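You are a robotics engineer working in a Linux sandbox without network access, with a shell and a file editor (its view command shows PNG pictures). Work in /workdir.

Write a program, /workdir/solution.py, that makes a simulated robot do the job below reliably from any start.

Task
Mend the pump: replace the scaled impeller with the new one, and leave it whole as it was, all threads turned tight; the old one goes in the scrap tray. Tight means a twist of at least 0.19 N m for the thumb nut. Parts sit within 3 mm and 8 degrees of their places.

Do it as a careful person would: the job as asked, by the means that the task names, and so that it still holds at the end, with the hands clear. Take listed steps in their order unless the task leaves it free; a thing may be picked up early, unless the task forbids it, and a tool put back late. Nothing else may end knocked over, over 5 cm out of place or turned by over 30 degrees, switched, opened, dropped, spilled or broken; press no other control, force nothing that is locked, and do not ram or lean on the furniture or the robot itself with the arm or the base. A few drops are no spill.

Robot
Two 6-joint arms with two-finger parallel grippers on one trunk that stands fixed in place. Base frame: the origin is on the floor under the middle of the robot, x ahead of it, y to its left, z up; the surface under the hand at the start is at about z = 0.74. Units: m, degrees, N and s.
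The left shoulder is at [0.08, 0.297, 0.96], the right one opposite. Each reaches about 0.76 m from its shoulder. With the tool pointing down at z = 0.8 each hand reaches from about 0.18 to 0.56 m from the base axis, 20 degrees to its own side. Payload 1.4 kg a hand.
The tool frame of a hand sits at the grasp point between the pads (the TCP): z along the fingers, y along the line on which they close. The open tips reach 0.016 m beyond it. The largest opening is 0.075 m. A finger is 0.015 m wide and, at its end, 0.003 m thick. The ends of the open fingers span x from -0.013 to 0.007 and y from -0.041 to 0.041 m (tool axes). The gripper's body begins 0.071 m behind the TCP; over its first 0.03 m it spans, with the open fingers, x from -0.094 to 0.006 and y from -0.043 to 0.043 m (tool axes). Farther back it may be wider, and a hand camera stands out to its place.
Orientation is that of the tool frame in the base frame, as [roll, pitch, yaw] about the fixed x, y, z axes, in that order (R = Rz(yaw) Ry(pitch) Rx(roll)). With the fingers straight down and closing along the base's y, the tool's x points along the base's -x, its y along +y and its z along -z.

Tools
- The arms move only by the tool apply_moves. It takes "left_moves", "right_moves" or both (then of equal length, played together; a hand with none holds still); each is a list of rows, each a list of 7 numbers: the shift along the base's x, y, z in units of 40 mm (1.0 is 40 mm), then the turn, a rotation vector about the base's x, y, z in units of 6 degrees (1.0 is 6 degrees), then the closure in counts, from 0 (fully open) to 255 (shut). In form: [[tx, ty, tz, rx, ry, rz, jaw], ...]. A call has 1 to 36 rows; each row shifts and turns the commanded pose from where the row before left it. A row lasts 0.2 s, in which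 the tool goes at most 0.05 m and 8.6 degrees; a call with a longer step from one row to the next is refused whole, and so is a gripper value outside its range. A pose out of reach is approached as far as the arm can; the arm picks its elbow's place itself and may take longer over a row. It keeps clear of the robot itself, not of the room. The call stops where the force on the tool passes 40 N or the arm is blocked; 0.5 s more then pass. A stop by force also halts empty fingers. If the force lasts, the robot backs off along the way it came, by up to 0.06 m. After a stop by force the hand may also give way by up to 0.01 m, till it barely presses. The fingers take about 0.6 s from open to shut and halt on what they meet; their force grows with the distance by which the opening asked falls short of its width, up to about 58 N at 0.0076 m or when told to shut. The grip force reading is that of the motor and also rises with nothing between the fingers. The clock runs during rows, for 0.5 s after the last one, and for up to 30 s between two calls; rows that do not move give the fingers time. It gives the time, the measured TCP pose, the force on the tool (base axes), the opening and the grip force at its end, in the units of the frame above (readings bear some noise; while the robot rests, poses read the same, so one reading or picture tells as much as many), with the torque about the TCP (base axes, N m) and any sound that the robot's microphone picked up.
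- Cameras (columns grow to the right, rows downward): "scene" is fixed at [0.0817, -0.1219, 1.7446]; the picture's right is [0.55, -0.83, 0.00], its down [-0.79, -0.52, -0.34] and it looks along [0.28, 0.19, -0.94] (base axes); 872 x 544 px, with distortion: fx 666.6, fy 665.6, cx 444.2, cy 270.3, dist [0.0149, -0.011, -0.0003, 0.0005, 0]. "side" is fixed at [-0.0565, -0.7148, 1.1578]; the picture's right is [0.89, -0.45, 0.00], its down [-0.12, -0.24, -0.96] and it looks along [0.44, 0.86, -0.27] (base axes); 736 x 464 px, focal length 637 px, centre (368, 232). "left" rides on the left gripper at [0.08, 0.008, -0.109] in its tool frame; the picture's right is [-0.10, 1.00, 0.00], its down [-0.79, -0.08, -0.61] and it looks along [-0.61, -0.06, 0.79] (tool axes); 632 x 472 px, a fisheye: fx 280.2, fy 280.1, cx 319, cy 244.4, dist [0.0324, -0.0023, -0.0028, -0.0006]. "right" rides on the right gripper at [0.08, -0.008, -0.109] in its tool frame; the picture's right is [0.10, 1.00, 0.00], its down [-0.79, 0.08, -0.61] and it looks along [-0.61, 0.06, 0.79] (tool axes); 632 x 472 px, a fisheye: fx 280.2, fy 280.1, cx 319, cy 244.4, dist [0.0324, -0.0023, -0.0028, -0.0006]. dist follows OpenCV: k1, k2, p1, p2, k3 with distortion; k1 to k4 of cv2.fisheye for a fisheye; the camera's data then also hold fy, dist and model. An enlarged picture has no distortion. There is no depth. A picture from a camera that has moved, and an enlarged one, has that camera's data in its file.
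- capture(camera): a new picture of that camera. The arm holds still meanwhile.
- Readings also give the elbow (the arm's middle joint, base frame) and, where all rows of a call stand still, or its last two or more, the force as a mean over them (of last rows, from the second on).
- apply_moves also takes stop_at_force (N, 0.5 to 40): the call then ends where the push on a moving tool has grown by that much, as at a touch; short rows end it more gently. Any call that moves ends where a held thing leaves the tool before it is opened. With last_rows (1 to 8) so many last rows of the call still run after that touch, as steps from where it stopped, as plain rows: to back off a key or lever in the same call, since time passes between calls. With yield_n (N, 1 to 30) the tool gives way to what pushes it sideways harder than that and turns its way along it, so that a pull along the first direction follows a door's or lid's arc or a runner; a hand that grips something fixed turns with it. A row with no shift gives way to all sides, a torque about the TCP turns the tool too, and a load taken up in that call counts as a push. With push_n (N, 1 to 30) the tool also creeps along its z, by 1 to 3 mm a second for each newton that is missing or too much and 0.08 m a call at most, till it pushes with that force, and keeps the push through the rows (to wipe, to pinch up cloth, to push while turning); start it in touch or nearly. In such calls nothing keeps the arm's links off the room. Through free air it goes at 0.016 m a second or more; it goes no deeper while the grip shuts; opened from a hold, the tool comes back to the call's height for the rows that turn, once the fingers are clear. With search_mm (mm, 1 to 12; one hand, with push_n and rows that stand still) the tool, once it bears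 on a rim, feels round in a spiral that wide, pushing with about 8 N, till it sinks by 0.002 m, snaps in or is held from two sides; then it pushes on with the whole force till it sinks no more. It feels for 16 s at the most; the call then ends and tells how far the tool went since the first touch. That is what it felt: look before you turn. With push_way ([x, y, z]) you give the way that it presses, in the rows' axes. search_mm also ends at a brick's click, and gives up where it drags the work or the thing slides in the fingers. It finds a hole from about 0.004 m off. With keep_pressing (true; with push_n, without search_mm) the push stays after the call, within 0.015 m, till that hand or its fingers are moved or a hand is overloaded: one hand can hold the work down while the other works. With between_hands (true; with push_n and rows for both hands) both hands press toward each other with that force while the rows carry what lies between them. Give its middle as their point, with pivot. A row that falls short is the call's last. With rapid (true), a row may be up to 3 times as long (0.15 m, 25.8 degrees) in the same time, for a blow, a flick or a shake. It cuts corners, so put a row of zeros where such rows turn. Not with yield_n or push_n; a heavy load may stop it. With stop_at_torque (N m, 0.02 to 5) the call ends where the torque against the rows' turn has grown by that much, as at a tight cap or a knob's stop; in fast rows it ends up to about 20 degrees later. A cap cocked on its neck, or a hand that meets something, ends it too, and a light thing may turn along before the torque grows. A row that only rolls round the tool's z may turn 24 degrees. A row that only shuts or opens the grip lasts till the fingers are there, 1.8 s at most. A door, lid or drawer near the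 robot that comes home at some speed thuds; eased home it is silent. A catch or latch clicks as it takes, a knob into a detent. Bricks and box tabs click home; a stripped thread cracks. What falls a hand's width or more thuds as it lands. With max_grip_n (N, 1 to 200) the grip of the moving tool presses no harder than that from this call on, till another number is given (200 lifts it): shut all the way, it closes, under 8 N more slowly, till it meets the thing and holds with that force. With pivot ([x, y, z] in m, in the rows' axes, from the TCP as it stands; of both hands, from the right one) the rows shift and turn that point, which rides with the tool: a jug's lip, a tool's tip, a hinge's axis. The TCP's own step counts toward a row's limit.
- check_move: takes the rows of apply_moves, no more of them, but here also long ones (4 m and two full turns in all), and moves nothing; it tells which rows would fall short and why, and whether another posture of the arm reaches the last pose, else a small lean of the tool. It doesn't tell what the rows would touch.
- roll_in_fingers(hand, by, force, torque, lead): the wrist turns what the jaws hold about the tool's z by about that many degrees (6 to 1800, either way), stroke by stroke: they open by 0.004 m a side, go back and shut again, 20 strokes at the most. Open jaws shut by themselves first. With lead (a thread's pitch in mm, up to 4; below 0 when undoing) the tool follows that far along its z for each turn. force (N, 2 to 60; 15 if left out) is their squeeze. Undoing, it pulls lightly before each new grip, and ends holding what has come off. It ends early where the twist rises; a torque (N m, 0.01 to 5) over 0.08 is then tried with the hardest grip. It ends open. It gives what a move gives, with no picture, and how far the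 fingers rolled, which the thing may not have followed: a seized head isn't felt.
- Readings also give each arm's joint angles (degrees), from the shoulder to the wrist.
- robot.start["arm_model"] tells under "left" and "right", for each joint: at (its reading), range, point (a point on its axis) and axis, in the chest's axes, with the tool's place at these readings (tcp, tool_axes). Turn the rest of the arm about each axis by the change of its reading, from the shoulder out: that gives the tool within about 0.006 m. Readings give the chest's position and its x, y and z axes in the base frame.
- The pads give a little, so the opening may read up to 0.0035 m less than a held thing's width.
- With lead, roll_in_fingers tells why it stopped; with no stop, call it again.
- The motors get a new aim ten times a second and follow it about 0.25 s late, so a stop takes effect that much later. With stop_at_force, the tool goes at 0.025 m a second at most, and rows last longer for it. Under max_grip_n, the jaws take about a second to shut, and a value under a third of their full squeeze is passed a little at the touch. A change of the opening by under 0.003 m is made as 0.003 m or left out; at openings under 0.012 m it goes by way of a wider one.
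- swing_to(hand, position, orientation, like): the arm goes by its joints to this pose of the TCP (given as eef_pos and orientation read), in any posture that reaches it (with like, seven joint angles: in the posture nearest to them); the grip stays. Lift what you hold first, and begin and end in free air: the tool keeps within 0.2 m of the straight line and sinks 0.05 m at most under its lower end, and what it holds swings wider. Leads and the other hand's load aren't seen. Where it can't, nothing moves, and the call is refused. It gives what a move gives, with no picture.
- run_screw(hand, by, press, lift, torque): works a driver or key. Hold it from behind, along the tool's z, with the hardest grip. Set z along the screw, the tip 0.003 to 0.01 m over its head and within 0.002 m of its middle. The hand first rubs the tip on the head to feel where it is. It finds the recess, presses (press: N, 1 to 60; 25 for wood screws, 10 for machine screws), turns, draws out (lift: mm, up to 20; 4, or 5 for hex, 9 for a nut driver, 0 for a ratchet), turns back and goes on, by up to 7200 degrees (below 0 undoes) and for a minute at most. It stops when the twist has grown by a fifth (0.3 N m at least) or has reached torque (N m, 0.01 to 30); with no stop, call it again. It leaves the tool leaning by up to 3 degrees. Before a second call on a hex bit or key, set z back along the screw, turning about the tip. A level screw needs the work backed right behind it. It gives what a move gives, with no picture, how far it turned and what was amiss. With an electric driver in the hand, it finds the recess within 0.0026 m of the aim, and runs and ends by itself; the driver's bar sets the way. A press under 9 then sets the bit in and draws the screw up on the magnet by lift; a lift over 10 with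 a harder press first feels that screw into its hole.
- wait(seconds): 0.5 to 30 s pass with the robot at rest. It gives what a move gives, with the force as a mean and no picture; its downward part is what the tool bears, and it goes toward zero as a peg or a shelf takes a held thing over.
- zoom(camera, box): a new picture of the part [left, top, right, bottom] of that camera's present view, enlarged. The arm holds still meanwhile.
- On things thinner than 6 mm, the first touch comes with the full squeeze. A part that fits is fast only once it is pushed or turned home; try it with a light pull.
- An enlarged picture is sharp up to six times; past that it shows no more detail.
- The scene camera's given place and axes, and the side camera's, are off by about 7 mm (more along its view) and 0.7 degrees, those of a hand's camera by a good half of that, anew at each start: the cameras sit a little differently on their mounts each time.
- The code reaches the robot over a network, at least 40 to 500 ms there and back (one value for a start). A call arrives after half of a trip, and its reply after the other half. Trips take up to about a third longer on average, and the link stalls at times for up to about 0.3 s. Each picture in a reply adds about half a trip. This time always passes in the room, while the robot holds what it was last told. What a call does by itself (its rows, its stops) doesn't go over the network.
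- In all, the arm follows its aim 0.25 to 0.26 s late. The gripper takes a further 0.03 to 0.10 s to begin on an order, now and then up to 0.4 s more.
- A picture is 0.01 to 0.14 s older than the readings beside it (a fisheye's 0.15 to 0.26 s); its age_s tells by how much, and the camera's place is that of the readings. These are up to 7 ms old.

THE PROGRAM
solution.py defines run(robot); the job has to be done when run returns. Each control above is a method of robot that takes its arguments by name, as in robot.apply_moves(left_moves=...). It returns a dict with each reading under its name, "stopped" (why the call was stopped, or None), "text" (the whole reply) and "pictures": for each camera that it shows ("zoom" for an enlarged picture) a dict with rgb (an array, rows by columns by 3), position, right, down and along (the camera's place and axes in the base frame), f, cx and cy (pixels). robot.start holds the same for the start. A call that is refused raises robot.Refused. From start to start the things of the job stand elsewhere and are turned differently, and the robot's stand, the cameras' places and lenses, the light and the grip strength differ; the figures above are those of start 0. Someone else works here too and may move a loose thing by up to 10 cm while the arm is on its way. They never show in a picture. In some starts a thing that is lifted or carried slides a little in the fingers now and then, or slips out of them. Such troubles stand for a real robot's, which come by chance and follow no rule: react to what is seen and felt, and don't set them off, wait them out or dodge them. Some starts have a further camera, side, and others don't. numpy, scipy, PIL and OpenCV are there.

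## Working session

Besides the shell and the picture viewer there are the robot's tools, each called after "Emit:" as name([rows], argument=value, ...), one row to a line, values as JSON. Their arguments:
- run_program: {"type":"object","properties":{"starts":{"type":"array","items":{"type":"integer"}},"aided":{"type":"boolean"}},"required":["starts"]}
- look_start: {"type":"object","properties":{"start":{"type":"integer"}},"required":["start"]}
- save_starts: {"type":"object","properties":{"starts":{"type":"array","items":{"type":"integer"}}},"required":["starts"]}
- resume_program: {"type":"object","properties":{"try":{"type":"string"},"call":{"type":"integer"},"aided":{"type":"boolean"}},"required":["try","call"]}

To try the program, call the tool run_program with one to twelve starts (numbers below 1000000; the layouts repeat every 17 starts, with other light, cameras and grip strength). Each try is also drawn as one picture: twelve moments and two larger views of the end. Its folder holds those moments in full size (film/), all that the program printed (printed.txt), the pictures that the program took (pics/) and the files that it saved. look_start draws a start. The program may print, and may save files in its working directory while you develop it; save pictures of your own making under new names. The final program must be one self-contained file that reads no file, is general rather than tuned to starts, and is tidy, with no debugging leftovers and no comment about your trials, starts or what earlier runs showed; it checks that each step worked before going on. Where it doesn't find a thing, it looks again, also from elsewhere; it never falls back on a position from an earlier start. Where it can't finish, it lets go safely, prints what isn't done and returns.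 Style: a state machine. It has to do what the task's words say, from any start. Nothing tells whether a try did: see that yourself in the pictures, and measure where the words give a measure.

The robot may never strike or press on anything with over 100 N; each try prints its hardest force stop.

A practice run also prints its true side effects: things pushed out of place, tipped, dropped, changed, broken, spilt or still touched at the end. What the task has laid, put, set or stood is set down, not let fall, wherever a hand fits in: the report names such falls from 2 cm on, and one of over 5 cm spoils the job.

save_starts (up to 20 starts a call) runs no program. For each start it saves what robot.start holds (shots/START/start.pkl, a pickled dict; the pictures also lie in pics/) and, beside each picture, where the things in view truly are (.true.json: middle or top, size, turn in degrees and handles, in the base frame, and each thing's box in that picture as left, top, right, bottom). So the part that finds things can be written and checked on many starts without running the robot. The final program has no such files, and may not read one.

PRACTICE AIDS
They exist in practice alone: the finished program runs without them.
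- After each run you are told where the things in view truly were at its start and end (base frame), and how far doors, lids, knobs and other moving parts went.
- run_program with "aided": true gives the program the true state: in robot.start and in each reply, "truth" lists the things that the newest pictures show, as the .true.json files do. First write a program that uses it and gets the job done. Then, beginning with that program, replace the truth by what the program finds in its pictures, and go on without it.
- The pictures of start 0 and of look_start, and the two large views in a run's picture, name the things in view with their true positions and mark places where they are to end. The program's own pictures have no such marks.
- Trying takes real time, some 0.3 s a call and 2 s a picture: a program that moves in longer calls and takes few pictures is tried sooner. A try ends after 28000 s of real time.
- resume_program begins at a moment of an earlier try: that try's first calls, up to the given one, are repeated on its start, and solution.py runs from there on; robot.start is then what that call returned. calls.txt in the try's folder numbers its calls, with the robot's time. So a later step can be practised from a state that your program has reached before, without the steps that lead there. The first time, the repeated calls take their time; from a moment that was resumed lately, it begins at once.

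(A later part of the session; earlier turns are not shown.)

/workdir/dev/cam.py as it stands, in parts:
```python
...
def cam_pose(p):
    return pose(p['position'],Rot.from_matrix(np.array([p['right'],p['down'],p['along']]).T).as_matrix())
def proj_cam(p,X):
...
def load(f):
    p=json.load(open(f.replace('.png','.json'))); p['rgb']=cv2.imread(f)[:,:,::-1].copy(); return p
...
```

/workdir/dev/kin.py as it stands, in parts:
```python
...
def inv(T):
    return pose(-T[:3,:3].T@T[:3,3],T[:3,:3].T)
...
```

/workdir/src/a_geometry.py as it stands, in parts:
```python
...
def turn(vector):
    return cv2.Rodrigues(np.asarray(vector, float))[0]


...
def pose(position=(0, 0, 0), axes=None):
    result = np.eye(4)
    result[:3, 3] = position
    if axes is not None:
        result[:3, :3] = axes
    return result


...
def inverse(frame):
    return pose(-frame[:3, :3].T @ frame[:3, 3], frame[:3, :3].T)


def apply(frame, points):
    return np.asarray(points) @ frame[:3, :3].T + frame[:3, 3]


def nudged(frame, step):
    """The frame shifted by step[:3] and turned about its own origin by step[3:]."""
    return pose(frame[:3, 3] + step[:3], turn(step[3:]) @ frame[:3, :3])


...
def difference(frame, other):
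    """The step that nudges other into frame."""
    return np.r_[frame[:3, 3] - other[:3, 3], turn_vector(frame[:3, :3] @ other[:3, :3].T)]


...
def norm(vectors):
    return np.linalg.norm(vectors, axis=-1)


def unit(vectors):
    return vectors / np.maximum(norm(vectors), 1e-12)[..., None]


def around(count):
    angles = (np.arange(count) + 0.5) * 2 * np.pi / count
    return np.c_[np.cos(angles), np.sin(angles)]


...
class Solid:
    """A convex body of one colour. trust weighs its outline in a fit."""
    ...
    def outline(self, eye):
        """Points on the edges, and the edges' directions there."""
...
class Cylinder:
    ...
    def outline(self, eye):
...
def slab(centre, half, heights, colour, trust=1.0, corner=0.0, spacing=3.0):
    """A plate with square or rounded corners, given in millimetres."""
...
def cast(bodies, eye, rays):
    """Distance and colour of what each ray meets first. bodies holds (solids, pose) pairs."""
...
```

```bash
cd /workdir; cat > src/b_models.py <<'EOF'

# ---------------------------------------------------------------- the pump and its parts
# All places are in the pump's frame: its origin is on the bench under the shaft, z is up,
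# the outlet points along -x. A part's origin is the middle of its underside.

STUD_Y = 54.0
DECK = 80.0
POST = 36.1

STAND = [
    slab((0, 0), (54.8, 84.8), (0, 11.9), "wood", 0.3, spacing=5),
    slab((-47.9, 0), (4.5, 24.9), (11.9, 12.1), "brass"),
    slab((0, 0), (35.9, 69.9), (75.1, 79.6), "black", corner=15.9),
    slab((0, 0), (30, 66), (12, 75), "", 0),
    slab((0, 0), (37, 33), (20, 66), "", 0),
    *[rod((43.9 * a, 73.9 * b, 11.9), 0.3, 4, "white", count=12) for a in (-1, 1) for b in (-1, 1)],
]
HOUSING = [
    rod((0, 0, 0), 36.3, 29.5, "white", count=60),
    rod((0, 0, 36.3), 25.8, 15.0, "white"),
    rod((0, 0, 62.1), 0.1, 11.35, ""),
    rod((-57, 0, 20.2), 37, 10.5, "white", axis=0),
    rod((-57.1, 0, 20.2), 0.1, 7.3, "", axis=0, count=20),
    slab((0, 0), (2, 50), (0, 33), "white", 0),
    *[rod((0, STUD_Y * side, 0), POST, 8.8, "white") for side in (-1, 1)],
]
NUT = [
    rod((0, 0, 0), 5.2, 9, "black", 0),
    rod((0, 0, 5.2), 9.55, 12.95, "brass", count=48),
    rod((0, 0, 14.75), 0.55, 12.0, "brass", 0),
    rod((0, 0, 15.3), 0.1, 3.3, "", 2.0, count=16),
]


def impeller(colour):
    return [
        rod((0, 0, 0), 2, 21.5, colour, count=60),
        rod((0, 0, 2), 21, 8.3, colour),
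        slab((0, 0), (21.3, 1.2), (2, 14), colour, spacing=1.5),
        slab((0, 0), (1.2, 21.3), (2, 14), colour, spacing=1.5),
    ]


def tray(half=50.0, wall=3.0, height=25.0):
    middle = half - wall / 2
    return [slab((0, 0), (half - 1, half - 1), (0, 4), "red", 0, corner=9)] + [
        slab(centre, size, (0, height), "red", spacing=4) for centre, size in (
            ((middle, 0), (wall / 2, half - 8)), ((-middle, 0), (wall / 2, half - 8)),
            ((0, middle), (half - 8, wall / 2)), ((0, -middle), (half - 8, wall / 2)))]


# ---------------------------------------------------------------- the gripper, in tool axes

TIP = np.array([0.3, 0, 16]) * MM
WIDEST = 75 * MM
FINGER_SECTIONS = [
    # z, far x, inner y, outer y at the near edge
    (15.6, -5.9, 0.0, 2.8), (-5, -23.1, 0.25, 6.5), (-22, -39.4, 1.55, 12.0), (-58, -85.0, 2.5, 24.0)]
FINGER_EDGES = [
    # the two ends, the number of points, and whether the edge shows from inside or outside
    ((-5.67, 0, 16), (-23.11, 0.23, -5), 14, "inner"),
    ((-23.11, 0.23, -5), (-39.43, 1.55, -22), 10, "inner"),
    ((-4.17, 0, 16), (4.5, 0, 16), 6, "inner"),
    ((6.3, 3.27, 13), (6.3, 6.99, -8), 16, "outer"),
    ((6.3, 11.19, -20), (6.3, 20.4, -42), 14, "outer"),
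    ((6.3, 0.2, 15.21), (6.3, 1.2, 15.21), 5, "end"),
]
GRIPPER_BODY = [slab((-44, 0), (50, 52), (-101, -60), "black", 0)]


def finger_solids(side):
    rings = [[(x, side * y, z) for x in (6.3, far) for y in (inner, outer)]
             for z, far, inner, outer in FINGER_SECTIONS]
    return [Solid(np.array(a + b) * MM, "finger", 0) for a, b in zip(rings, rings[1:])]


FINGERS = {side: finger_solids(side) for side in (-1, 1)}


def gripper(tool, width):
    """The gripper as (solids, pose) pairs."""
    return [(GRIPPER_BODY, tool)] + [
        (FINGERS[side], tool @ pose(Y * side * width / 2)) for side in (-1, 1)]


def finger_outline(width, eye):
    """Points and directions of the finger edges that stand out against the background."""
    points, directions = [], []
    for side in (-1, 1):
        aside = width / 2 - side * eye[1]
        for start, end, count, kind in FINGER_EDGES:
            if (kind == "inner" and aside < 8 * MM) or (kind == "outer" and aside > 40 * MM):
                continue
            line = np.linspace(start, end, 2 * count + 1)[1::2] * MM + Y * width / 2
            points.append(line * (1, side, 1))
            directions.append(np.tile(unit(np.subtract(end, start) * (1, side, 1)), (count, 1)))
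    return np.vstack(points), np.vstack(directions)

EOF
cat > src/c_vision.py <<'EOF'

# ---------------------------------------------------------------- pictures

# Mean and spread of each colour, as the logarithms of brightness, red / green and
# green / blue, counted from the bench top's.
COLOURS = {
    "wood": ((0.0, -0.01, 0.01), (0.50, 0.06, 0.09)),
    "black": ((-1.2, -0.18, -0.27), (0.40, 0.10, 0.12)),
    "white": ((0.15, -0.17, -0.23), (0.45, 0.06, 0.08)),
    "brass": ((-0.35, 0.08, 0.60), (0.55, 0.14, 0.24)),
    "red": ((-0.65, 0.85, -0.25), (0.50, 0.35, 0.20)),
}


def tints(rgb):
    logs = np.log(cv2.GaussianBlur(rgb.astype(np.float32), (0, 0), 0.8) + 6)
    return np.stack([logs.mean(axis=-1), logs[..., 0] - logs[..., 1], logs[..., 1] - logs[..., 2]], -1)


def camera_pose(picture):
    axes = np.array([picture["right"], picture["down"], picture["along"]]).T
    return pose(picture["position"], Rotation.from_matrix(axes).as_matrix())


def sample(image, pixels):
    """Bilinear values of an image at an array of (column, row) pairs."""
    flat = (pixels.reshape(-1, 2) - 0.5).astype(np.float32)
    grid = np.resize(flat, (len(flat) // 1024 + 1, 1024, 2))
    values = cv2.remap(image, grid, None, cv2.INTER_LINEAR, borderMode=cv2.BORDER_REPLICATE)
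    return values.reshape(-1, *image.shape[2:])[:len(flat)].reshape(pixels.shape[:-1] + image.shape[2:])


class View:
    """A picture, the pose of its camera, and the colour that the bench has in that camera."""

    def __init__(self, picture, frame, bench=None):
        self.picture, self.frame, self.bench = picture, frame, bench
        self.size = np.array(picture["rgb"].shape[1::-1])
        self.smooth = cv2.GaussianBlur(picture["rgb"].astype(np.float32), (0, 0), 0.8)
        self.shares = None

    @property
    def eye(self):
        return self.frame[:3, 3]

    def project(self, points):
        picture = self.picture
        x, y, z = np.moveaxis((np.asarray(points) - self.eye) @ self.frame[:3, :3], -1, 0)
        if picture.get("model") == "fisheye":
            off_axis = np.hypot(x, y) + 1e-12
            angle = np.arctan2(off_axis, z)
            scale = angle * np.polyval([*picture["dist"][::-1], 1], angle ** 2) / off_axis
            x, y = x * scale, y * scale
        else:
            x, y = x / np.maximum(z, MM), y / np.maximum(z, MM)
            if picture.get("model") == "radial":
                k1, k2, p1, p2, k3 = picture["dist"]
                square = np.minimum(x * x + y * y, 2)
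                scale = np.polyval([k3, k2, k1, 1], square)
                x, y = (x * scale + 2 * p1 * x * y + p2 * (square + 2 * x * x),
                        y * scale + 2 * p2 * x * y + p1 * (square + 2 * y * y))
        return np.stack([picture["cx"] + picture["f"] * x,
                         picture["cy"] + picture.get("fy", picture["f"]) * y], -1)

    def contains(self, pixels, border=4):
        return ((pixels > border) & (pixels < self.size - border)).all(axis=-1)

    def pixels_per_metre(self, point):
        along = unit(point - self.eye)
        across = unit(np.cross(along, self.frame[:3, 1]))
        return norm(self.project(point + MM * across) - self.project(point)) / MM

    def share(self, colour):
        """For each pixel, how likely it is to show that colour."""
        if self.shares is None:
            tint = tints(self.picture["rgb"]) - self.bench
            odds = {name: np.exp(-0.5 * (((tint - mean) / spread) ** 2).sum(axis=-1))
                    for name, (mean, spread) in COLOURS.items()}
            total = sum(odds.values()) + 0.01
            self.shares = {name: (odd / total).astype(np.float32) for name, odd in odds.items()}
        return self.shares[colour]

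    def bench_colour(self, points):
        """The commonest warm colour among these points on the bench."""
        pixels = self.project(points)
        tint = sample(tints(self.picture["rgb"]), pixels[self.contains(pixels)])
        return np.median(tint[tint[:, 1] + tint[:, 2] > 0.3], axis=0)

    def box_round(self, centre, radius):
        along = unit(centre - self.eye)
        across = unit(np.cross(along, self.frame[:3, 1]))
        pixels = self.project(centre + radius * around(12) @ np.array([across, np.cross(along, across)]))
        low = np.clip(pixels.min(axis=0), 0, self.size - 40)
        return [int(v) for v in (*low, *np.clip(pixels.max(axis=0), low + 40, self.size))]


# ---------------------------------------------------------------- fitting a model to pictures

class Edges:
    """Points of an outline, and the steps in colour that a picture has across each of them."""

    def __init__(self, view, points, directions, trust, reach, sides=()):
        self.view, self.points, self.trust = view, points, trust
        self.pixels = view.project(points)
        along = unit(view.project(points + 0.1 * MM * directions) - self.pixels)
        self.across = along[:, ::-1] * (-1, 1)
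        steps = np.arange(-int(reach) - 2, int(reach) + 3.0)
        line = self.pixels[:, None] + steps[:, None] * self.across[:, None]
        profile = sum(sample(view.smooth, line + k * along[:, None]) for k in (-1.5, 0, 1.5)) / 3
        slope = norm(profile[:, 2:] - profile[:, :-2]) / 2
        before, peak, after = slope[:, :-2], slope[:, 1:-1], slope[:, 2:]
        self.offsets = steps[2:-2] + np.clip(
            (before - after) / 2 / np.minimum(before - 2 * peak + after, -1e-6), -0.5, 0.5)
        self.strength = np.where((peak > before) & (peak >= after) & (peak > 1.2), np.minimum(peak, 25), 0)
        for sign, colours in zip((1, -1), sides):
            for colour in COLOURS.keys() & set(colours):
                chosen = colours == colour
                beside = line[chosen, 2:-2] + 3 * sign * self.across[chosen, None]
                self.strength[chosen] *= 0.3 + 0.7 * sample(view.share(colour), beside)

    def match(self, points, tolerance):
        """Distance in pixels from each moved point to its edge, and the weight that it gets."""
        moved = ((self.view.project(points) - self.pixels) * self.across).sum(axis=1)
        misses = self.offsets - moved[:, None]
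        best = (np.sqrt(self.strength) * np.exp(-0.5 * (misses / tolerance) ** 2)).argmax(axis=1)
        rows = np.arange(len(points))
        miss, strength = misses[rows, best], self.strength[rows, best]
        return miss, np.minimum(strength / 6, 1) / (1 + (miss / tolerance / 0.6) ** 2) ** 2

    def slopes(self, points, pivot):
        """Pixels across the edge for each part of a small motion about the pivot."""
        pixels = self.view.project(points)
        shift = np.array([((self.view.project(points + 1e-5 * axis) - pixels) * self.across).sum(axis=1)
                          for axis in (X, Y, Z)]).T / 1e-5
        return np.hstack([shift, np.cross(points - pivot, shift)])


def model_edges(view, solids, frame, others, reach):
    """The edges of a model that this view can see."""
    eye, scene = view.eye, [(solids, frame), *others]
    outlines = [(solid, *solid.outline(apply(inverse(frame), eye))) for solid in solids if solid.trust]
    points = apply(frame, np.vstack([outline[1] for outline in outlines]))
    directions = np.vstack([outline[2] for outline in outlines]) @ frame[:3, :3].T
    trust = np.concatenate([np.full(len(outline[1]), outline[0].trust) for outline in outlines])
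    distance, rays = norm(points - eye), unit(points - eye)
    aside = unit(np.cross(rays, directions)) * (
        2.0 / view.pixels_per_metre(points.mean(axis=0)) / norm(points.mean(axis=0) - eye))
    depth, colour = cast(scene, eye, unit(np.vstack([rays + aside, rays - aside, rays + aside / 20, rays - aside / 20])))
    depth, colour = depth.reshape(4, -1) - distance, colour.reshape(4, -1)
    cover = cast(others, eye, unit(np.vstack([rays + 2.5 * aside, rays - 2.5 * aside])))[0].reshape(2, -1)
    seen = ((depth[2:].max(axis=0) > -0.5 * MM) & (depth[:2].min(axis=0) > -12 * MM)
            & (cover.min(axis=0) > distance - 3 * MM) & view.contains(view.project(points)))
    trust = trust * np.where(colour[0] != colour[1], 1, np.where(depth[:2].max(axis=0) > 3 * MM, 0.5, 0.25))
    return Edges(view, points[seen], directions[seen], trust[seen], reach, colour[:2, seen])


def about(pivot, step):
    """A motion that turns about the pivot and shifts."""
    return nudged(pose(pivot), step) @ pose(-pivot)


class Fit:
    """A model's pose, how well its edges agree with the pictures, and the pose's information."""

    def __init__(self, frame, score=0.0, information=None, points=0.0):
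        self.frame, self.score, self.information, self.points = frame, score, information, points


def fit_edges(views, edges_at, guess, spread, pivot, start=None, ranges=(3.0, 1.5, 0.8)):
    """Moves a model until its edges lie on those of the pictures, holding it near the guess.

    edges_at(view, frame, reach) gives the model's edges; ranges are search widths in mm.
    """
    prior = np.diag(1 / np.square(spread)) if np.ndim(spread) == 1 else np.linalg.inv(spread)
    frame = guess if start is None else start
    handle = inverse(guess) @ pose(pivot)
    for width in ranges:
        reaches = [max(width * MM * view.pixels_per_metre(frame[:3, 3] + 0.01 * Z), 2 + 1.5 * width)
                   for view in views]
        found = [edges_at(view, frame, reach) for view, reach in zip(views, reaches)]
        motion = np.eye(4)
        for _ in range(5):
            centre = (motion @ frame @ handle)[:3, 3]
            information, pull = np.zeros((6, 6)), np.zeros(6)
            agreeing = total = 0.0
            for edges, reach in zip(found, reaches):
                points = apply(motion, edges.points)
                miss, weight = edges.match(points, 0.4 * reach)
                slopes = edges.slopes(points, centre)
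                weighted = slopes.T * weight * edges.trust / (0.4 * reach) ** 2
                information, pull = information + weighted @ slopes, pull + weighted @ miss
                agreeing += edges.trust @ ((np.abs(miss) < 0.45 * reach) & (weight > 0.06))
                total += edges.trust.sum()
            astray = difference(motion @ frame @ handle, pose(pivot))
            motion = about(centre, np.linalg.solve(information + prior, pull - prior @ astray)) @ motion
        frame = motion @ frame
    return Fit(frame, agreeing / max(total, 1e-6), information, total)


def colour_spots(view, solids, frame, others, across=26):
    """Visible points on a model and just round it, their colours, and +1 on it or -1 beside it."""
    corners = apply(frame, np.vstack([solid.corners for solid in solids]))
    centre = (corners.min(axis=0) + corners.max(axis=0)) / 2
    along = unit(centre - view.eye)
    right = unit(np.cross(along, view.frame[:3, 1]))
    axes = np.array([right, np.cross(along, right)])
    flat = (corners - view.eye) @ axes.T / ((corners - view.eye) @ along)[:, None]
    border = 0.15 * np.ptp(flat, axis=0).mean()
    grid = np.meshgrid(*np.linspace(flat.min(axis=0) - border, flat.max(axis=0) + border, across).T)
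    rays = unit(along + np.stack(grid, -1).reshape(-1, 2) @ axes)
    depth, colour = cast([(solids, frame)], view.eye, rays)
    cover, backdrop = cast(others, view.eye, rays)
    on = np.isfinite(depth)
    names = [name for name in colour[on] if name in COLOURS and name != "wood"]
    main = max(sorted(set(names)), key=names.count) if names else "wood"
    near = cv2.dilate(on.reshape(across, across).astype(np.uint8), np.ones((5, 5), np.uint8)).ravel() > 0
    depth = np.where(on, depth, norm(centre - view.eye))
    keep = near & (cover > depth) & np.where(on, np.isin(colour, list(COLOURS)), backdrop != main)
    weight = np.where(on, np.where(colour == "wood", 0.2, 1.0), -0.5)
    return (view.eye + rays * depth[:, None])[keep], np.where(on, colour, main)[keep], weight[keep]


def colour_agreement(view, spots, motions):
    """For each motion of the spots, how well the picture's colours suit them: -1 to 1."""
    points, colours, weight = spots
    pixels = view.project(np.einsum("kij,nj->kni", motions[:, :3, :3], points) + motions[:, None, :3, 3])
    share = np.zeros(pixels.shape[:2])
    for colour in set(colours):
        share[:, colours == colour] = sample(view.share(colour), pixels[:, colours == colour])
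    inside = view.contains(pixels, 1)
    seen = np.maximum(inside @ np.abs(weight), 0.6 * np.abs(weight).sum() + 1e-6)
    return ((2 * share - 1) * inside) @ weight / seen


def fit_colours(views, solids, guess, spread, pivot, others, rounds=8):
    """A rough pose, from a shrinking random search for the one that best suits the colours."""
    spots = [colour_spots(view, solids, guess, others, 20 + 2 * len(solids)) for view in views]
    random = np.random.default_rng(0)
    covariance = np.diag(np.square(spread)) if np.ndim(spread) == 1 else spread
    prior, mean = np.linalg.inv(covariance), np.zeros(6)
    for count in [500] + [150] * rounds:
        steps = random.multivariate_normal(mean, covariance, count)
        motions = np.tile(np.eye(4), (count, 1, 1))
        motions[:, :3, :3] = Rotation.from_rotvec(steps[:, 3:]).as_matrix()
        motions[:, :3, 3] = pivot + steps[:, :3] - motions[:, :3, :3] @ pivot
        merit = sum(colour_agreement(view, spot, motions) for view, spot in zip(views, spots))
        best = steps[np.argsort(merit - 0.003 * ((steps @ prior) * steps).sum(axis=1))[-15:]]
        covariance = 0.3 * covariance + 0.7 * (best - mean).T @ (best - mean) / len(best)
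        mean = best.mean(axis=0)
    return about(pivot, mean) @ guess


def locate(views, solids, guess, spread, others=(), pivot=None, rough=True):
    """The pose of a model near a guess: by colours first if rough, and then by edges."""
    pivot = guess[:3, 3] if pivot is None else pivot
    start = fit_colours(views, solids, guess, spread, pivot, others) if rough else guess
    return fit_edges(views, lambda view, frame, reach: model_edges(view, solids, frame, others, reach),
                     guess, spread, pivot, start, (3.0, 2.0, 1.2, 0.7))


def locate_fingers(views, widths):
    """The pose of the tool in views that are given in its own supposed frame."""
    def edges_at(view, frame, reach):
        points, directions = finger_outline(widths[views.index(view)], view.eye)
        points = apply(frame, points)
        seen = view.contains(view.project(points))
        return Edges(view, points[seen], directions[seen] @ frame[:3, :3].T, np.ones(seen.sum()), reach)

    random = np.random.default_rng(0)
    mean, covariance = np.zeros(3), np.eye(3) * (5 * MM) ** 2
    for count in [600] + [150] * 5:
        shifts, contrast = random.multivariate_normal(mean, covariance, count), 0
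        for view in views:
            edges = edges_at(view, np.eye(4), 1)
            pixels = view.project(edges.points + shifts[:, None])
            contrast += np.abs(sample(view.share("black"), pixels + 4 * edges.across)
                               - sample(view.share("black"), pixels - 4 * edges.across)).sum(axis=1)
        best = shifts[np.argsort(contrast)[-12:]]
        covariance = 0.2 * covariance + 0.8 * (best - mean).T @ (best - mean) / len(best)
        mean = best.mean(axis=0)
    return fit_edges(views, edges_at, np.eye(4), [5 * MM] * 3 + [0.3 * DEG] * 3, views[0].eye,
                     pose(mean), (2.0, 1.0, 0.5))

EOF
cat > src/d_arm.py <<'EOF'

# ---------------------------------------------------------------- the arms

JOINTS = [0, 1, 3, 4, 5, 6]
FINGERS_DOWN = np.diag([-1.0, 1.0, -1.0])
LINK_MASSES = np.array([1.4, 1.0, 0.45, 0.4, 0.7])
FRICTION = np.array([0.40, 0.70, 0.35, 0.25, 0.50, 0.50]) * DEG    # how far a joint trails its order
STIFFNESS = np.array([80.0, 80.0, 80.0, 40.0, 10.0, 10.0])         # N m per radian
PLAY = 0.15 * DEG                                                  # backlash of the first joint
STRAIGHT_ELBOW = 14 * DEG

# What the readings get wrong: the base's pose, the joints' zeros, their sag per N m,
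# the tool's pose, and the true size of the first joint's backlash.
ERROR_MEAN = np.r_[np.zeros(12), np.array([0, 0.02, 0.05, 0.25, 0.35, 0]) * DEG, np.zeros(7)]
ERROR_SPREAD = np.r_[
    np.array([15, 15, 4]) * MM, np.array([0.5, 0.5, 1.0]) * DEG,
    np.array([0.6, 0.8, 0.8, 3.0, 1.5, 3.0]) * DEG,
    np.array([0.01, 0.03, 0.08, 0.15, 0.2, 0.01]) * DEG,
    np.full(3, 0.5 * MM), np.full(3, 0.25 * DEG), 0.05 * DEG]
ERROR_LEFT_OVER = np.r_[np.full(3, 0.4 * MM), np.full(3, 0.1 * DEG)]


def hand_pose(tip, yaw, pitch):
    """The tool's pose with its fingertips at tip, leaning back by pitch and facing along yaw."""
    axes = turn(Z * yaw) @ turn(-Y * pitch) @ FINGERS_DOWN
    return pose(tip - axes @ TIP, axes)


def tip_of(tool):
    return apply(tool, TIP)


def facing(tool):
    return np.arctan2(-tool[0, 1], tool[1, 1])


def between(start, end, step=25 * MM, angle=6.5 * DEG):
    """Evenly spaced tool poses that take the fingertips straight from start to end."""
    change = difference(end @ pose(TIP), start @ pose(TIP))
    count = int(max(1, np.ceil(norm(change[:3]) / step), np.ceil(norm(change[3:]) / angle)))
    return [nudged(start @ pose(TIP), change * k / count) @ pose(-TIP) for k in range(1, count + 1)]


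def read_pose(reply, hand):
    axes = Rotation.from_euler("xyz", reply[f"{hand}_orientation"], degrees=True).as_matrix()
    return pose(reply[f"{hand}_eef_pos"], axes)


def solve(forward, target, angles):
    """Joint angles near the given ones for which forward gives the target, or None."""
    for _ in range(30):
        tool, jacobian = forward(angles)
        miss = difference(target, tool)
        if np.abs(miss).max() < 2e-5:
            return angles
        step = np.linalg.solve(jacobian.T @ jacobian + 1e-6 * np.eye(6), jacobian.T @ miss)
        angles = angles + step * min(1, 0.4 / np.abs(step).max())
    return None


class Chain:
    """An arm's geometry as the robot states it, in the base frame."""

    def __init__(self, start, hand):
        model = start["arm_model"][hand]
        chest = pose(start["chest position"], np.transpose(start["chest axes"]))
        self.zero = np.radians(model["at"])[JOINTS]
        self.limits = np.radians(model["range"])[JOINTS]
        self.limits[2, 0] = STRAIGHT_ELBOW
        self.points = apply(chest, model["point"])[JOINTS]
        self.axes = unit(np.array(model["axis"])[JOINTS]) @ chest[:3, :3].T
        self.tool = chest @ pose(model["tcp"], Rotation.from_matrix(np.transpose(model["tool_axes"])).as_matrix())

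    def joints(self, angles):
        """The tool's pose, and a point on each joint's axis and that axis."""
        axes, origin = np.eye(3), np.zeros(3)
        points, directions = np.empty((6, 3)), np.empty((6, 3))
        for k in range(6):
            points[k], directions[k] = axes @ self.points[k] + origin, axes @ self.axes[k]
            axes = axes @ turn(self.axes[k] * (angles[k] - self.zero[k]))
            origin = points[k] - axes @ self.points[k]
        return pose(origin, axes) @ self.tool, points, directions

    def forward(self, angles):
        tool, points, directions = self.joints(angles)
        return tool, np.vstack([np.cross(directions, tool[:3, 3] - points).T, directions.T])

    def weight_torques(self, angles):
        tool, points, directions = self.joints(angles)
        centres = np.array([points[1:3].mean(axis=0), points[2:4].mean(axis=0), points[3], points[4],
                            apply(tool, (-0.045, 0, -0.11))])
        carried = np.triu(np.ones((6, 5)), -1) * LINK_MASSES
        levers = carried @ centres - carried.sum(axis=1)[:, None] * points
        return (directions * np.cross(levers, -9.81 * Z)).sum(axis=1)

    def room(self, angles):
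        """How far the nearest joint is from its end."""
        return min((angles - self.limits[:, 0]).min(), (self.limits[:, 1] - angles).min())


class Calibration:
    """Where the tool truly is in the pump's frame, learnt from the hand camera's sightings."""

    def __init__(self, chain, base):
        self.chain, self.base = chain, base
        self.errors, self.covariance = ERROR_MEAN.copy(), np.diag(ERROR_SPREAD ** 2)
        self.sightings = []
        self.latest = None

    def model(self, angles, slack=0.0):
        """The tool's pose, its Jacobian, and its slopes with respect to the errors."""
        errors, torques = self.errors, self.chain.weight_torques(angles)
        true = angles + errors[6:12] + errors[12:18] * torques + np.eye(6)[0] * errors[24] * slack
        tool, jacobian = self.chain.forward(true)
        base = nudged(np.eye(4), errors[:6]) @ self.base
        tool = base @ tool @ nudged(np.eye(4), errors[18:24])
        jacobian = np.kron(np.eye(2), base[:3, :3]) @ jacobian
        by_base = np.eye(6)
        by_base[:3, 3:] = np.cross(np.eye(3), tool[:3, 3]).T
        slopes = np.hstack([by_base, jacobian, jacobian * torques,
                            np.kron(np.eye(2), tool[:3, :3]), jacobian[:, :1] * slack])
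        return tool, jacobian, slopes

    def forward(self, angles, slack=0.0):
        """The model, corrected near the latest sighting by what that one left unexplained."""
        tool, jacobian, _ = self.model(angles, slack)
        if self.latest is not None:
            seen_at, left_over = self.latest
            tool = nudged(tool, left_over * np.exp(-0.5 * (norm(angles - seen_at) / (15 * DEG)) ** 2))
        return tool, jacobian

    def doubt(self, angles):
        slopes = self.model(angles)[2]
        return slopes @ self.covariance @ slopes.T + np.diag((3 * ERROR_LEFT_OVER) ** 2)

    def learn(self, angles, slack, tool, information):
        noise = np.linalg.inv(information + np.eye(6)) + np.diag(ERROR_LEFT_OVER ** 2)
        fresh = [s for s in self.sightings if norm(s[0] - angles) > 2 * DEG]
        self.sightings = fresh[-39:] + [(angles, slack, tool, np.linalg.inv(noise))]
        for _ in range(3):
            normal = np.diag(1 / ERROR_SPREAD ** 2)
            pull = normal @ (ERROR_MEAN - self.errors)
            for seen_at, seen_slack, seen, weight in self.sightings:
                expected, _, slopes = self.model(seen_at, seen_slack)
                miss = difference(seen, expected)
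                weight = weight / (1 + miss @ weight @ miss / 60) if len(self.sightings) > 3 else weight
                normal, pull = normal + slopes.T @ weight @ slopes, pull + slopes.T @ weight @ miss
            self.errors = self.errors + np.linalg.solve(normal, pull)
        self.covariance = np.linalg.inv(normal)
        trusted = np.linalg.solve(information + np.diag(1 / (2 * ERROR_LEFT_OVER) ** 2), information)
        self.latest = angles, trusted @ difference(tool, self.model(angles, slack)[0])


class OutOfReach(Exception):
    pass


class Arm:
    """Moves one arm in the pump's frame, allowing for its friction and its false readings."""

    def __init__(self, robot, hand, base):
        start = robot.start
        self.robot, self.hand = robot, hand
        self.chain = Chain(start, hand)
        self.calibration = Calibration(self.chain, base)
        self.mount = inverse(read_pose(start, hand)) @ camera_pose(start["pictures"][hand])
        self.link = np.radians(start[f"{hand}_joint angles"][0])
        self.read(start)
        self.order = read_pose(start, hand)
        self.ordered, self.aim = self.motors.copy(), self.angles.copy()
        self.way, self.bias = np.zeros(6), np.zeros(6)
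        self.jaw = 0.0

    def read(self, reply):
        self.reply = reply
        coarse = np.radians(reply[f"{self.hand}_joint angles"])[JOINTS]
        tool, jacobian = self.chain.forward(coarse)
        weighted = jacobian.T / np.repeat([0.06 * MM, 0.04 * DEG], 3) ** 2
        self.motors = coarse + np.linalg.solve(weighted @ jacobian + np.eye(6) / (0.04 * DEG) ** 2,
                                               weighted @ difference(read_pose(reply, self.hand), tool))
        self.link = np.clip(self.link, self.motors[0] - PLAY, self.motors[0] + PLAY)
        self.slack = (self.link - self.motors[0]) / PLAY
        self.angles = np.r_[self.link, self.motors[1:]]
        self.width = reply[f"{self.hand}_width"]

    @property
    def tool(self):
        return self.calibration.forward(self.angles, self.slack)[0]

    @property
    def force(self):
        force = self.reply.get(f"{self.hand}_mean force", self.reply[f"{self.hand}_force"])
        return self.calibration.base[:3, :3] @ force

    @property
    def torque(self):
        return self.calibration.base[:3, :3] @ self.reply[f"{self.hand}_wrist_torque"]

    def reach(self, tool, near=None):
        """Joint angles for a tool pose, or None if it is out of reach."""
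        angles = solve(self.calibration.forward, tool, self.aim if near is None else near)
        return angles if angles is not None and self.chain.room(angles) > 2 * DEG else None

    def route(self, tools):
        angles, path = self.aim, []
        for tool in tools:
            angles = self.reach(tool, angles)
            if angles is None:
                raise OutOfReach
            path.append(angles)
        return path

    def send(self, orders, jaws, **options):
        """Plays joint orders as rows of tool steps."""
        rows = []
        for angles, jaw in zip(orders, jaws):
            end = self.chain.forward(angles)[0]
            step = difference(end, self.order)
            count = int(max(norm(step[:3]) / 0.048, norm(step[3:]) / (8.4 * DEG))) + 1
            rows += [[*map(float, step / count / np.repeat([0.04, 6 * DEG], 3)), float(jaw)]] * count
            self.order, self.ordered, self.jaw = end, angles, jaw
        for first in range(0, len(rows), 36):
            self.read(self.robot.apply_moves(**{f"{self.hand}_moves": rows[first:first + 36]}, **options))
            if self.reply["stopped"]:
                self.order = read_pose(self.reply, self.hand)
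                self.ordered, self.aim, self.way = self.motors.copy(), self.angles.copy(), np.zeros(6)
                return False
        return True

    def orders_for(self, path):
        """Orders that lead each joint along the path, ahead of it by its friction."""
        orders = []
        for angles in path:
            moves = np.abs(angles - self.aim) > 0.04 * DEG
            self.way = np.where(moves, np.sign(angles - self.aim), self.way)
            self.aim = np.where(moves, angles, self.aim)
            self.link = self.aim[0] if moves[0] else self.link
            orders.append(self.aim + self.bias + self.way * FRICTION)
        return orders

    def follow(self, tools, width=None, free=True):
        """Passes through tool poses. In free air, what is left over teaches the joints' bias."""
        start, jaw = self.angles, self.jaw if width is None else jaw_for(width)
        path = self.route(tools)
        arrived = self.send(self.orders_for(path), [jaw] * len(path))
        if arrived and free:
            moved = np.abs(self.angles - start) > 1 * DEG
            self.bias = self.bias + 0.5 * moved * (self.aim - self.angles)
        return arrived

    def move(self, tool, width=None, free=True, **pace):
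        return self.follow(between(self.tool, tool, **pace), width, free)

    def settle(self, tool, point=TIP, within=0.5 * MM, angle=0.6 * DEG, tries=8):
        """Creeps up on a pose until a point that rides with the tool is close to its place."""
        target = self.route([tool])[0]
        for _ in range(tries):
            miss = difference(tool @ pose(point), self.tool @ pose(point))
            if norm(miss[:3]) < within and norm(miss[3:]) < angle:
                return True
            left = target - self.angles
            moves = np.abs(left) > np.array([0.03, 0.03, 0.04, 0.06, 0.08, 0.2]) * DEG
            onward = np.sign(left) == self.way
            order = np.where(onward, self.ordered + 0.8 * left,
                             target + self.bias + 0.7 * np.sign(left) * FRICTION)
            self.way = np.where(moves, np.sign(left), self.way)
            self.aim = target
            self.send([np.where(moves, order, self.ordered)], [self.jaw])
        return False

    def set_jaw(self, width, **options):
        self.send([self.ordered], [jaw_for(width)], **options)


def jaw_for(width):
    return float(np.clip(255 * (1 - width / WIDEST), 0, 255))

EOF
cat > dev/lib.py <<'EOF'
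import sys,glob,os,pickle,time
sys.path.insert(0,'/workdir/dev')
for _f in sorted(glob.glob('/workdir/src/[a-z]_*.py')): exec(compile(open(_f).read(),_f,'exec'))
from cam import sheet, load
np.set_printoptions(precision=2,suppress=True,linewidth=200)
U=np.array([1e3]*3+[180/np.pi]*3)
def overlay(view,bodies,others=(),sc=1,im=None,col=(0,255,0)):
    im=cv2.resize(view.picture['rgb'],None,fx=sc,fy=sc,interpolation=cv2.INTER_CUBIC) if im is None else im
    for k,(s,F) in enumerate(bodies):
        e=model_edges(view,s,F,[b for j,b in enumerate(bodies) if j!=k]+list(others),3)
        for u,v in e.pixels*sc-.5: cv2.circle(im,(int(u*16),int(v*16)),12,col,-1,cv2.LINE_AA,4)
    return im
def placed(solids,mm):
    import copy; out=[]
    for s in solids:
        d=np.array(mm)*MM
        if isinstance(s,Cylinder): c=copy.copy(s); c.foot=s.foot+d; c.corners=s.corners+d
        else: c=Solid(s.corners+d,s.colour,s.trust,s.edges)
        out.append(c)
    return out
WHOLE=STAND+placed(HOUSING,(0,0,DECK))+placed(NUT,(0,54,DECK+POST))+placed(NUT,(0,-54,DECK+POST))
GRID=np.array([(x,y,.74) for x in np.linspace(.22,.56,30) for y in np.linspace(-.4,.4,60)])
def benches(start): return {c:View(p,camera_pose(p)).bench_colour(GRID) for c,p in start['pictures'].items() if c!='side'}
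EOF
cat > dev/t8.py <<'EOF'
from lib import *
for s in (2,9):
    d=pickle.load(open(f'/workdir/runs/006_start{s}/log.pkl','rb')); B=benches(d['start'])
    for h in('left','right'):
        E=inverse(read_pose(d['start'],h))@camera_pose(d['start']['pictures'][h])
        vs=[o for o in d['out'] if o['tag']=='finger' and o['h']==h]
        for sel in ((0,3),(0,),(1,),(2,)):
            t=time.time();f=locate_fingers([View(vs[k]['pic'],E,B[h]) for k in sel],[vs[k]['w'] for k in sel])
            print(s,h,sel,difference(inverse(f.frame)@E,E)*U,round(f.score,2),round(time.time()-t,2))
for s in (0,3):
    d=pickle.load(open(f'/workdir/runs/005_start{s}/log.pkl','rb')); B=benches(d['start']);h=d['h']
    class R: start=d['start']
    c=d['truth']['scaled impeller']['centre']; a=Arm(R,h,inverse(pose([c[0],c[1],.74])))
    o=[o for o in d['out'] if o['tag']=='finger']; f=locate_fingers([View(x['pic'],a.mount,B[h]) for x in o[:2]],[x['r'][h+'_width'] for x in o[:2]]); a.mount=inverse(f.frame)@a.mount
    for o in d['out']:
        if o['tag']!='pump': continue
        a.link=o['qc'][0]*-20+21*np.radians(o['r'][h+'_joint angles'][0]); a.read(o['r']); t=time.time(); T=a.tool
        v=View(o['pic'],T@a.mount,B[h]); f=locate([v],WHOLE,np.eye(4),a.calibration.doubt(a.angles),gripper(T,a.width),T[:3,3]); T2=inverse(f.frame)@T
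        print(difference(T2,T)*U,round(f.score,2),int(f.points),np.sqrt(np.diag(np.linalg.inv(f.information)))*U,round(time.time()-t,2))
        if f.score>.7: a.calibration.learn(a.angles,a.slack,T2,f.information)
EOF
cd dev; python3 t8.py
```

```text
2 left (0, 3) [ 7.78  3.12 -3.25  0.12  0.17  0.03] 0.99 0.19
2 left (0,) [ 7.99  2.9  -3.11  0.04  0.08 -0.01] 0.99 0.09
2 left (1,) [ 7.77  2.98 -3.35  0.06  0.19  0.01] 1.0 0.1
2 left (2,) [ 7.77  3.03 -3.36  0.09  0.19  0.  ] 0.99 0.1
2 right (0, 3) [-3.46 -4.05  6.77  0.11 -0.27  0.32] 0.97 0.18
2 right (0,) [-3.87 -4.54  6.49 -0.01 -0.07  0.19] 0.95 0.09
2 right (1,) [-3.86 -4.41  6.43  0.04 -0.06  0.2 ] 0.96 0.1
2 right (2,) [-3.65 -4.22  6.55  0.09 -0.16  0.25] 0.99 0.1
9 left (0, 3) [-2.88  0.04  2.2   0.29  0.4  -0.34] 0.96 0.17
9 left (0,) [-2.37  0.07  2.64  0.29  0.13 -0.32] 0.97 0.1
9 left (1,) [ 2.39  2.81 -5.82  0.15  0.04 -0.07] 0.57 0.09
9 left (2,) [-3.02  0.21  2.68  0.33  0.36 -0.26] 0.96 0.09
9 right (0, 3) [ 0.26 -0.74 -5.62 -0.26  0.1  -0.31] 0.97 0.17
9 right (0,) [ 0.54  0.25 -5.57  0.03  0.02 -0.11] 0.97 0.09
9 right (1,) [-0.31 -0.25 -5.04 -0.13  0.21 -0.21] 0.96 0.09
9 right (2,) [-0.09 -0.42 -5.45 -0.18  0.21 -0.22] 0.99 0.1
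[-0.55 13.54 -2.05  0.68  5.19  3.91] 0.89 648 [0.09 0.07 0.09 0.05 0.05 0.05] 0.83
[-1.04 -2.35  0.47  0.08 -0.09 -0.34] 0.88 657 [0.1  0.09 0.1  0.05 0.05 0.05] 0.8
[ 0.14 -1.54 -1.81 -0.17  0.23 -0.17] 0.88 625 [0.11 0.08 0.07 0.05 0.06 0.06] 0.8
[-0.49 -0.43 -0.22 -0.04  0.02 -0.03] 0.86 668 [0.1  0.08 0.11 0.04 0.04 0.04] 0.83
[-0.13 -0.55  0.12 -0.03  0.03 -0.03] 0.89 657 [0.08 0.06 0.09 0.05 0.04 0.04] 0.93
[-0.52 -1.62 -0.18  0.08 -0.05 -0.2 ] 0.85 651 [0.08 0.06 0.1  0.05 0.04 0.05] 0.84
[ 0.19  0.19 -0.21  0.14 -0.1  -0.01] 0.92 602 [0.06 0.05 0.1  0.04 0.04 0.04] 0.81
[ 0.22  1.57 -1.58 -0.07  0.22  0.13] 0.87 638 [0.07 0.05 0.08 0.04 0.04 0.04] 0.83
[-0.68 -0.99 -1.08 -0.05  0.18 -0.08] 0.86 627 [0.07 0.06 0.09 0.05 0.04 0.04] 0.91
[-0.61 -0.83  0.28  0.15 -0.07  0.06] 0.92 683 [0.07 0.07 0.1  0.04 0.04 0.04] 0.82
[-0.3   0.57  0.64  0.08 -0.09  0.07] 0.91 630 [0.05 0.08 0.1  0.05 0.04 0.04] 0.87
[-0.02 -0.49  0.06 -0.18 -0.11  0.07] 0.92 634 [0.07 0.07 0.1  0.04 0.05 0.04] 0.89
[-0.39 -0.46 -0.97  0.03  0.09 -0.06] 0.94 652 [0.07 0.08 0.08 0.04 0.05 0.04] 0.88
[-0.64  0.86 -0.96  0.08  0.11  0.01] 0.9 601 [0.07 0.08 0.09 0.04 0.05 0.04] 0.82
[-0.28 -0.39  0.28 -0.12  0.12  0.03] 0.89 609 [0.07 0.06 0.1  0.05 0.05 0.04] 0.84
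[-0.07  0.7  -0.53  0.02  0.16  0.05] 0.88 662 [0.08 0.07 0.09 0.05 0.05 0.05] 0.87
[ 2.81 -5.48 -0.06 -1.49  1.21  1.2 ] 0.92 685 [0.07 0.06 0.08 0.04 0.04 0.04] 0.91
[-0.08  0.18 -0.06  0.05  0.04 -0.11] 0.91 687 [0.07 0.07 0.09 0.04 0.04 0.04] 0.94
[ 1.18 -1.93 -1.45 -0.03  0.17 -0.2 ] 0.9 630 [0.08 0.06 0.06 0.04 0.05 0.05] 0.86
[-0.38  0.31 -0.03 -0.05 -0.09  0.08] 0.88 643 [0.08 0.08 0.1  0.04 0.04 0.04] 0.88
[ 0.09 -0.56 -0.28 -0.04 -0.06 -0.12] 0.9 628 [0.06 0.06 0.08 0.04 0.04 0.04] 0.94
[-0.   -0.24 -0.34 -0.    0.05 -0.14] 0.91 519 [0.06 0.06 0.1  0.04 0.04 0.04] 0.95
[-0.28  0.7  -0.42  0.1   0.09 -0.01] 0.94 634 [0.06 0.05 0.09 0.04 0.04 0.03] 0.86
[-0.91  1.69 -0.78  0.02  0.06  0.3 ] 0.91 639 [0.07 0.06 0.08 0.05 0.05 0.04] 0.89
[ 0.07 -0.39 -0.84 -0.09 -0.03 -0.03] 0.93 513 [0.07 0.07 0.08 0.07 0.05 0.03] 1.0
[-0.43  0.32  0.23  0.06  0.1   0.1 ] 0.93 659 [0.06 0.05 0.08 0.05 0.03 0.04] 1.02
[-0.42  1.34  0.36  0.1  -0.01  0.13] 0.91 649 [0.06 0.05 0.08 0.05 0.04 0.04] 0.99
[ 0.01 -0.1   0.16 -0.08 -0.14  0.05] 0.93 632 [0.06 0.06 0.09 0.04 0.04 0.03] 0.89
[ 0.33  0.06 -0.82 -0.02  0.15 -0.07] 0.91 694 [0.06 0.05 0.07 0.04 0.04 0.04] 0.94
[-0.55  0.58 -0.56 -0.04  0.04  0.06] 0.95 570 [0.08 0.06 0.08 0.05 0.05 0.03] 1.1
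[ 0.38 -0.55  0.27 -0.05 -0.17  0.02] 0.93 649 [0.04 0.04 0.08 0.04 0.04 0.03] 0.89
[ 0.97 -1.62 -0.64  0.02  0.11 -0.28] 0.91 688 [0.06 0.05 0.08 0.04 0.04 0.04] 0.92
```

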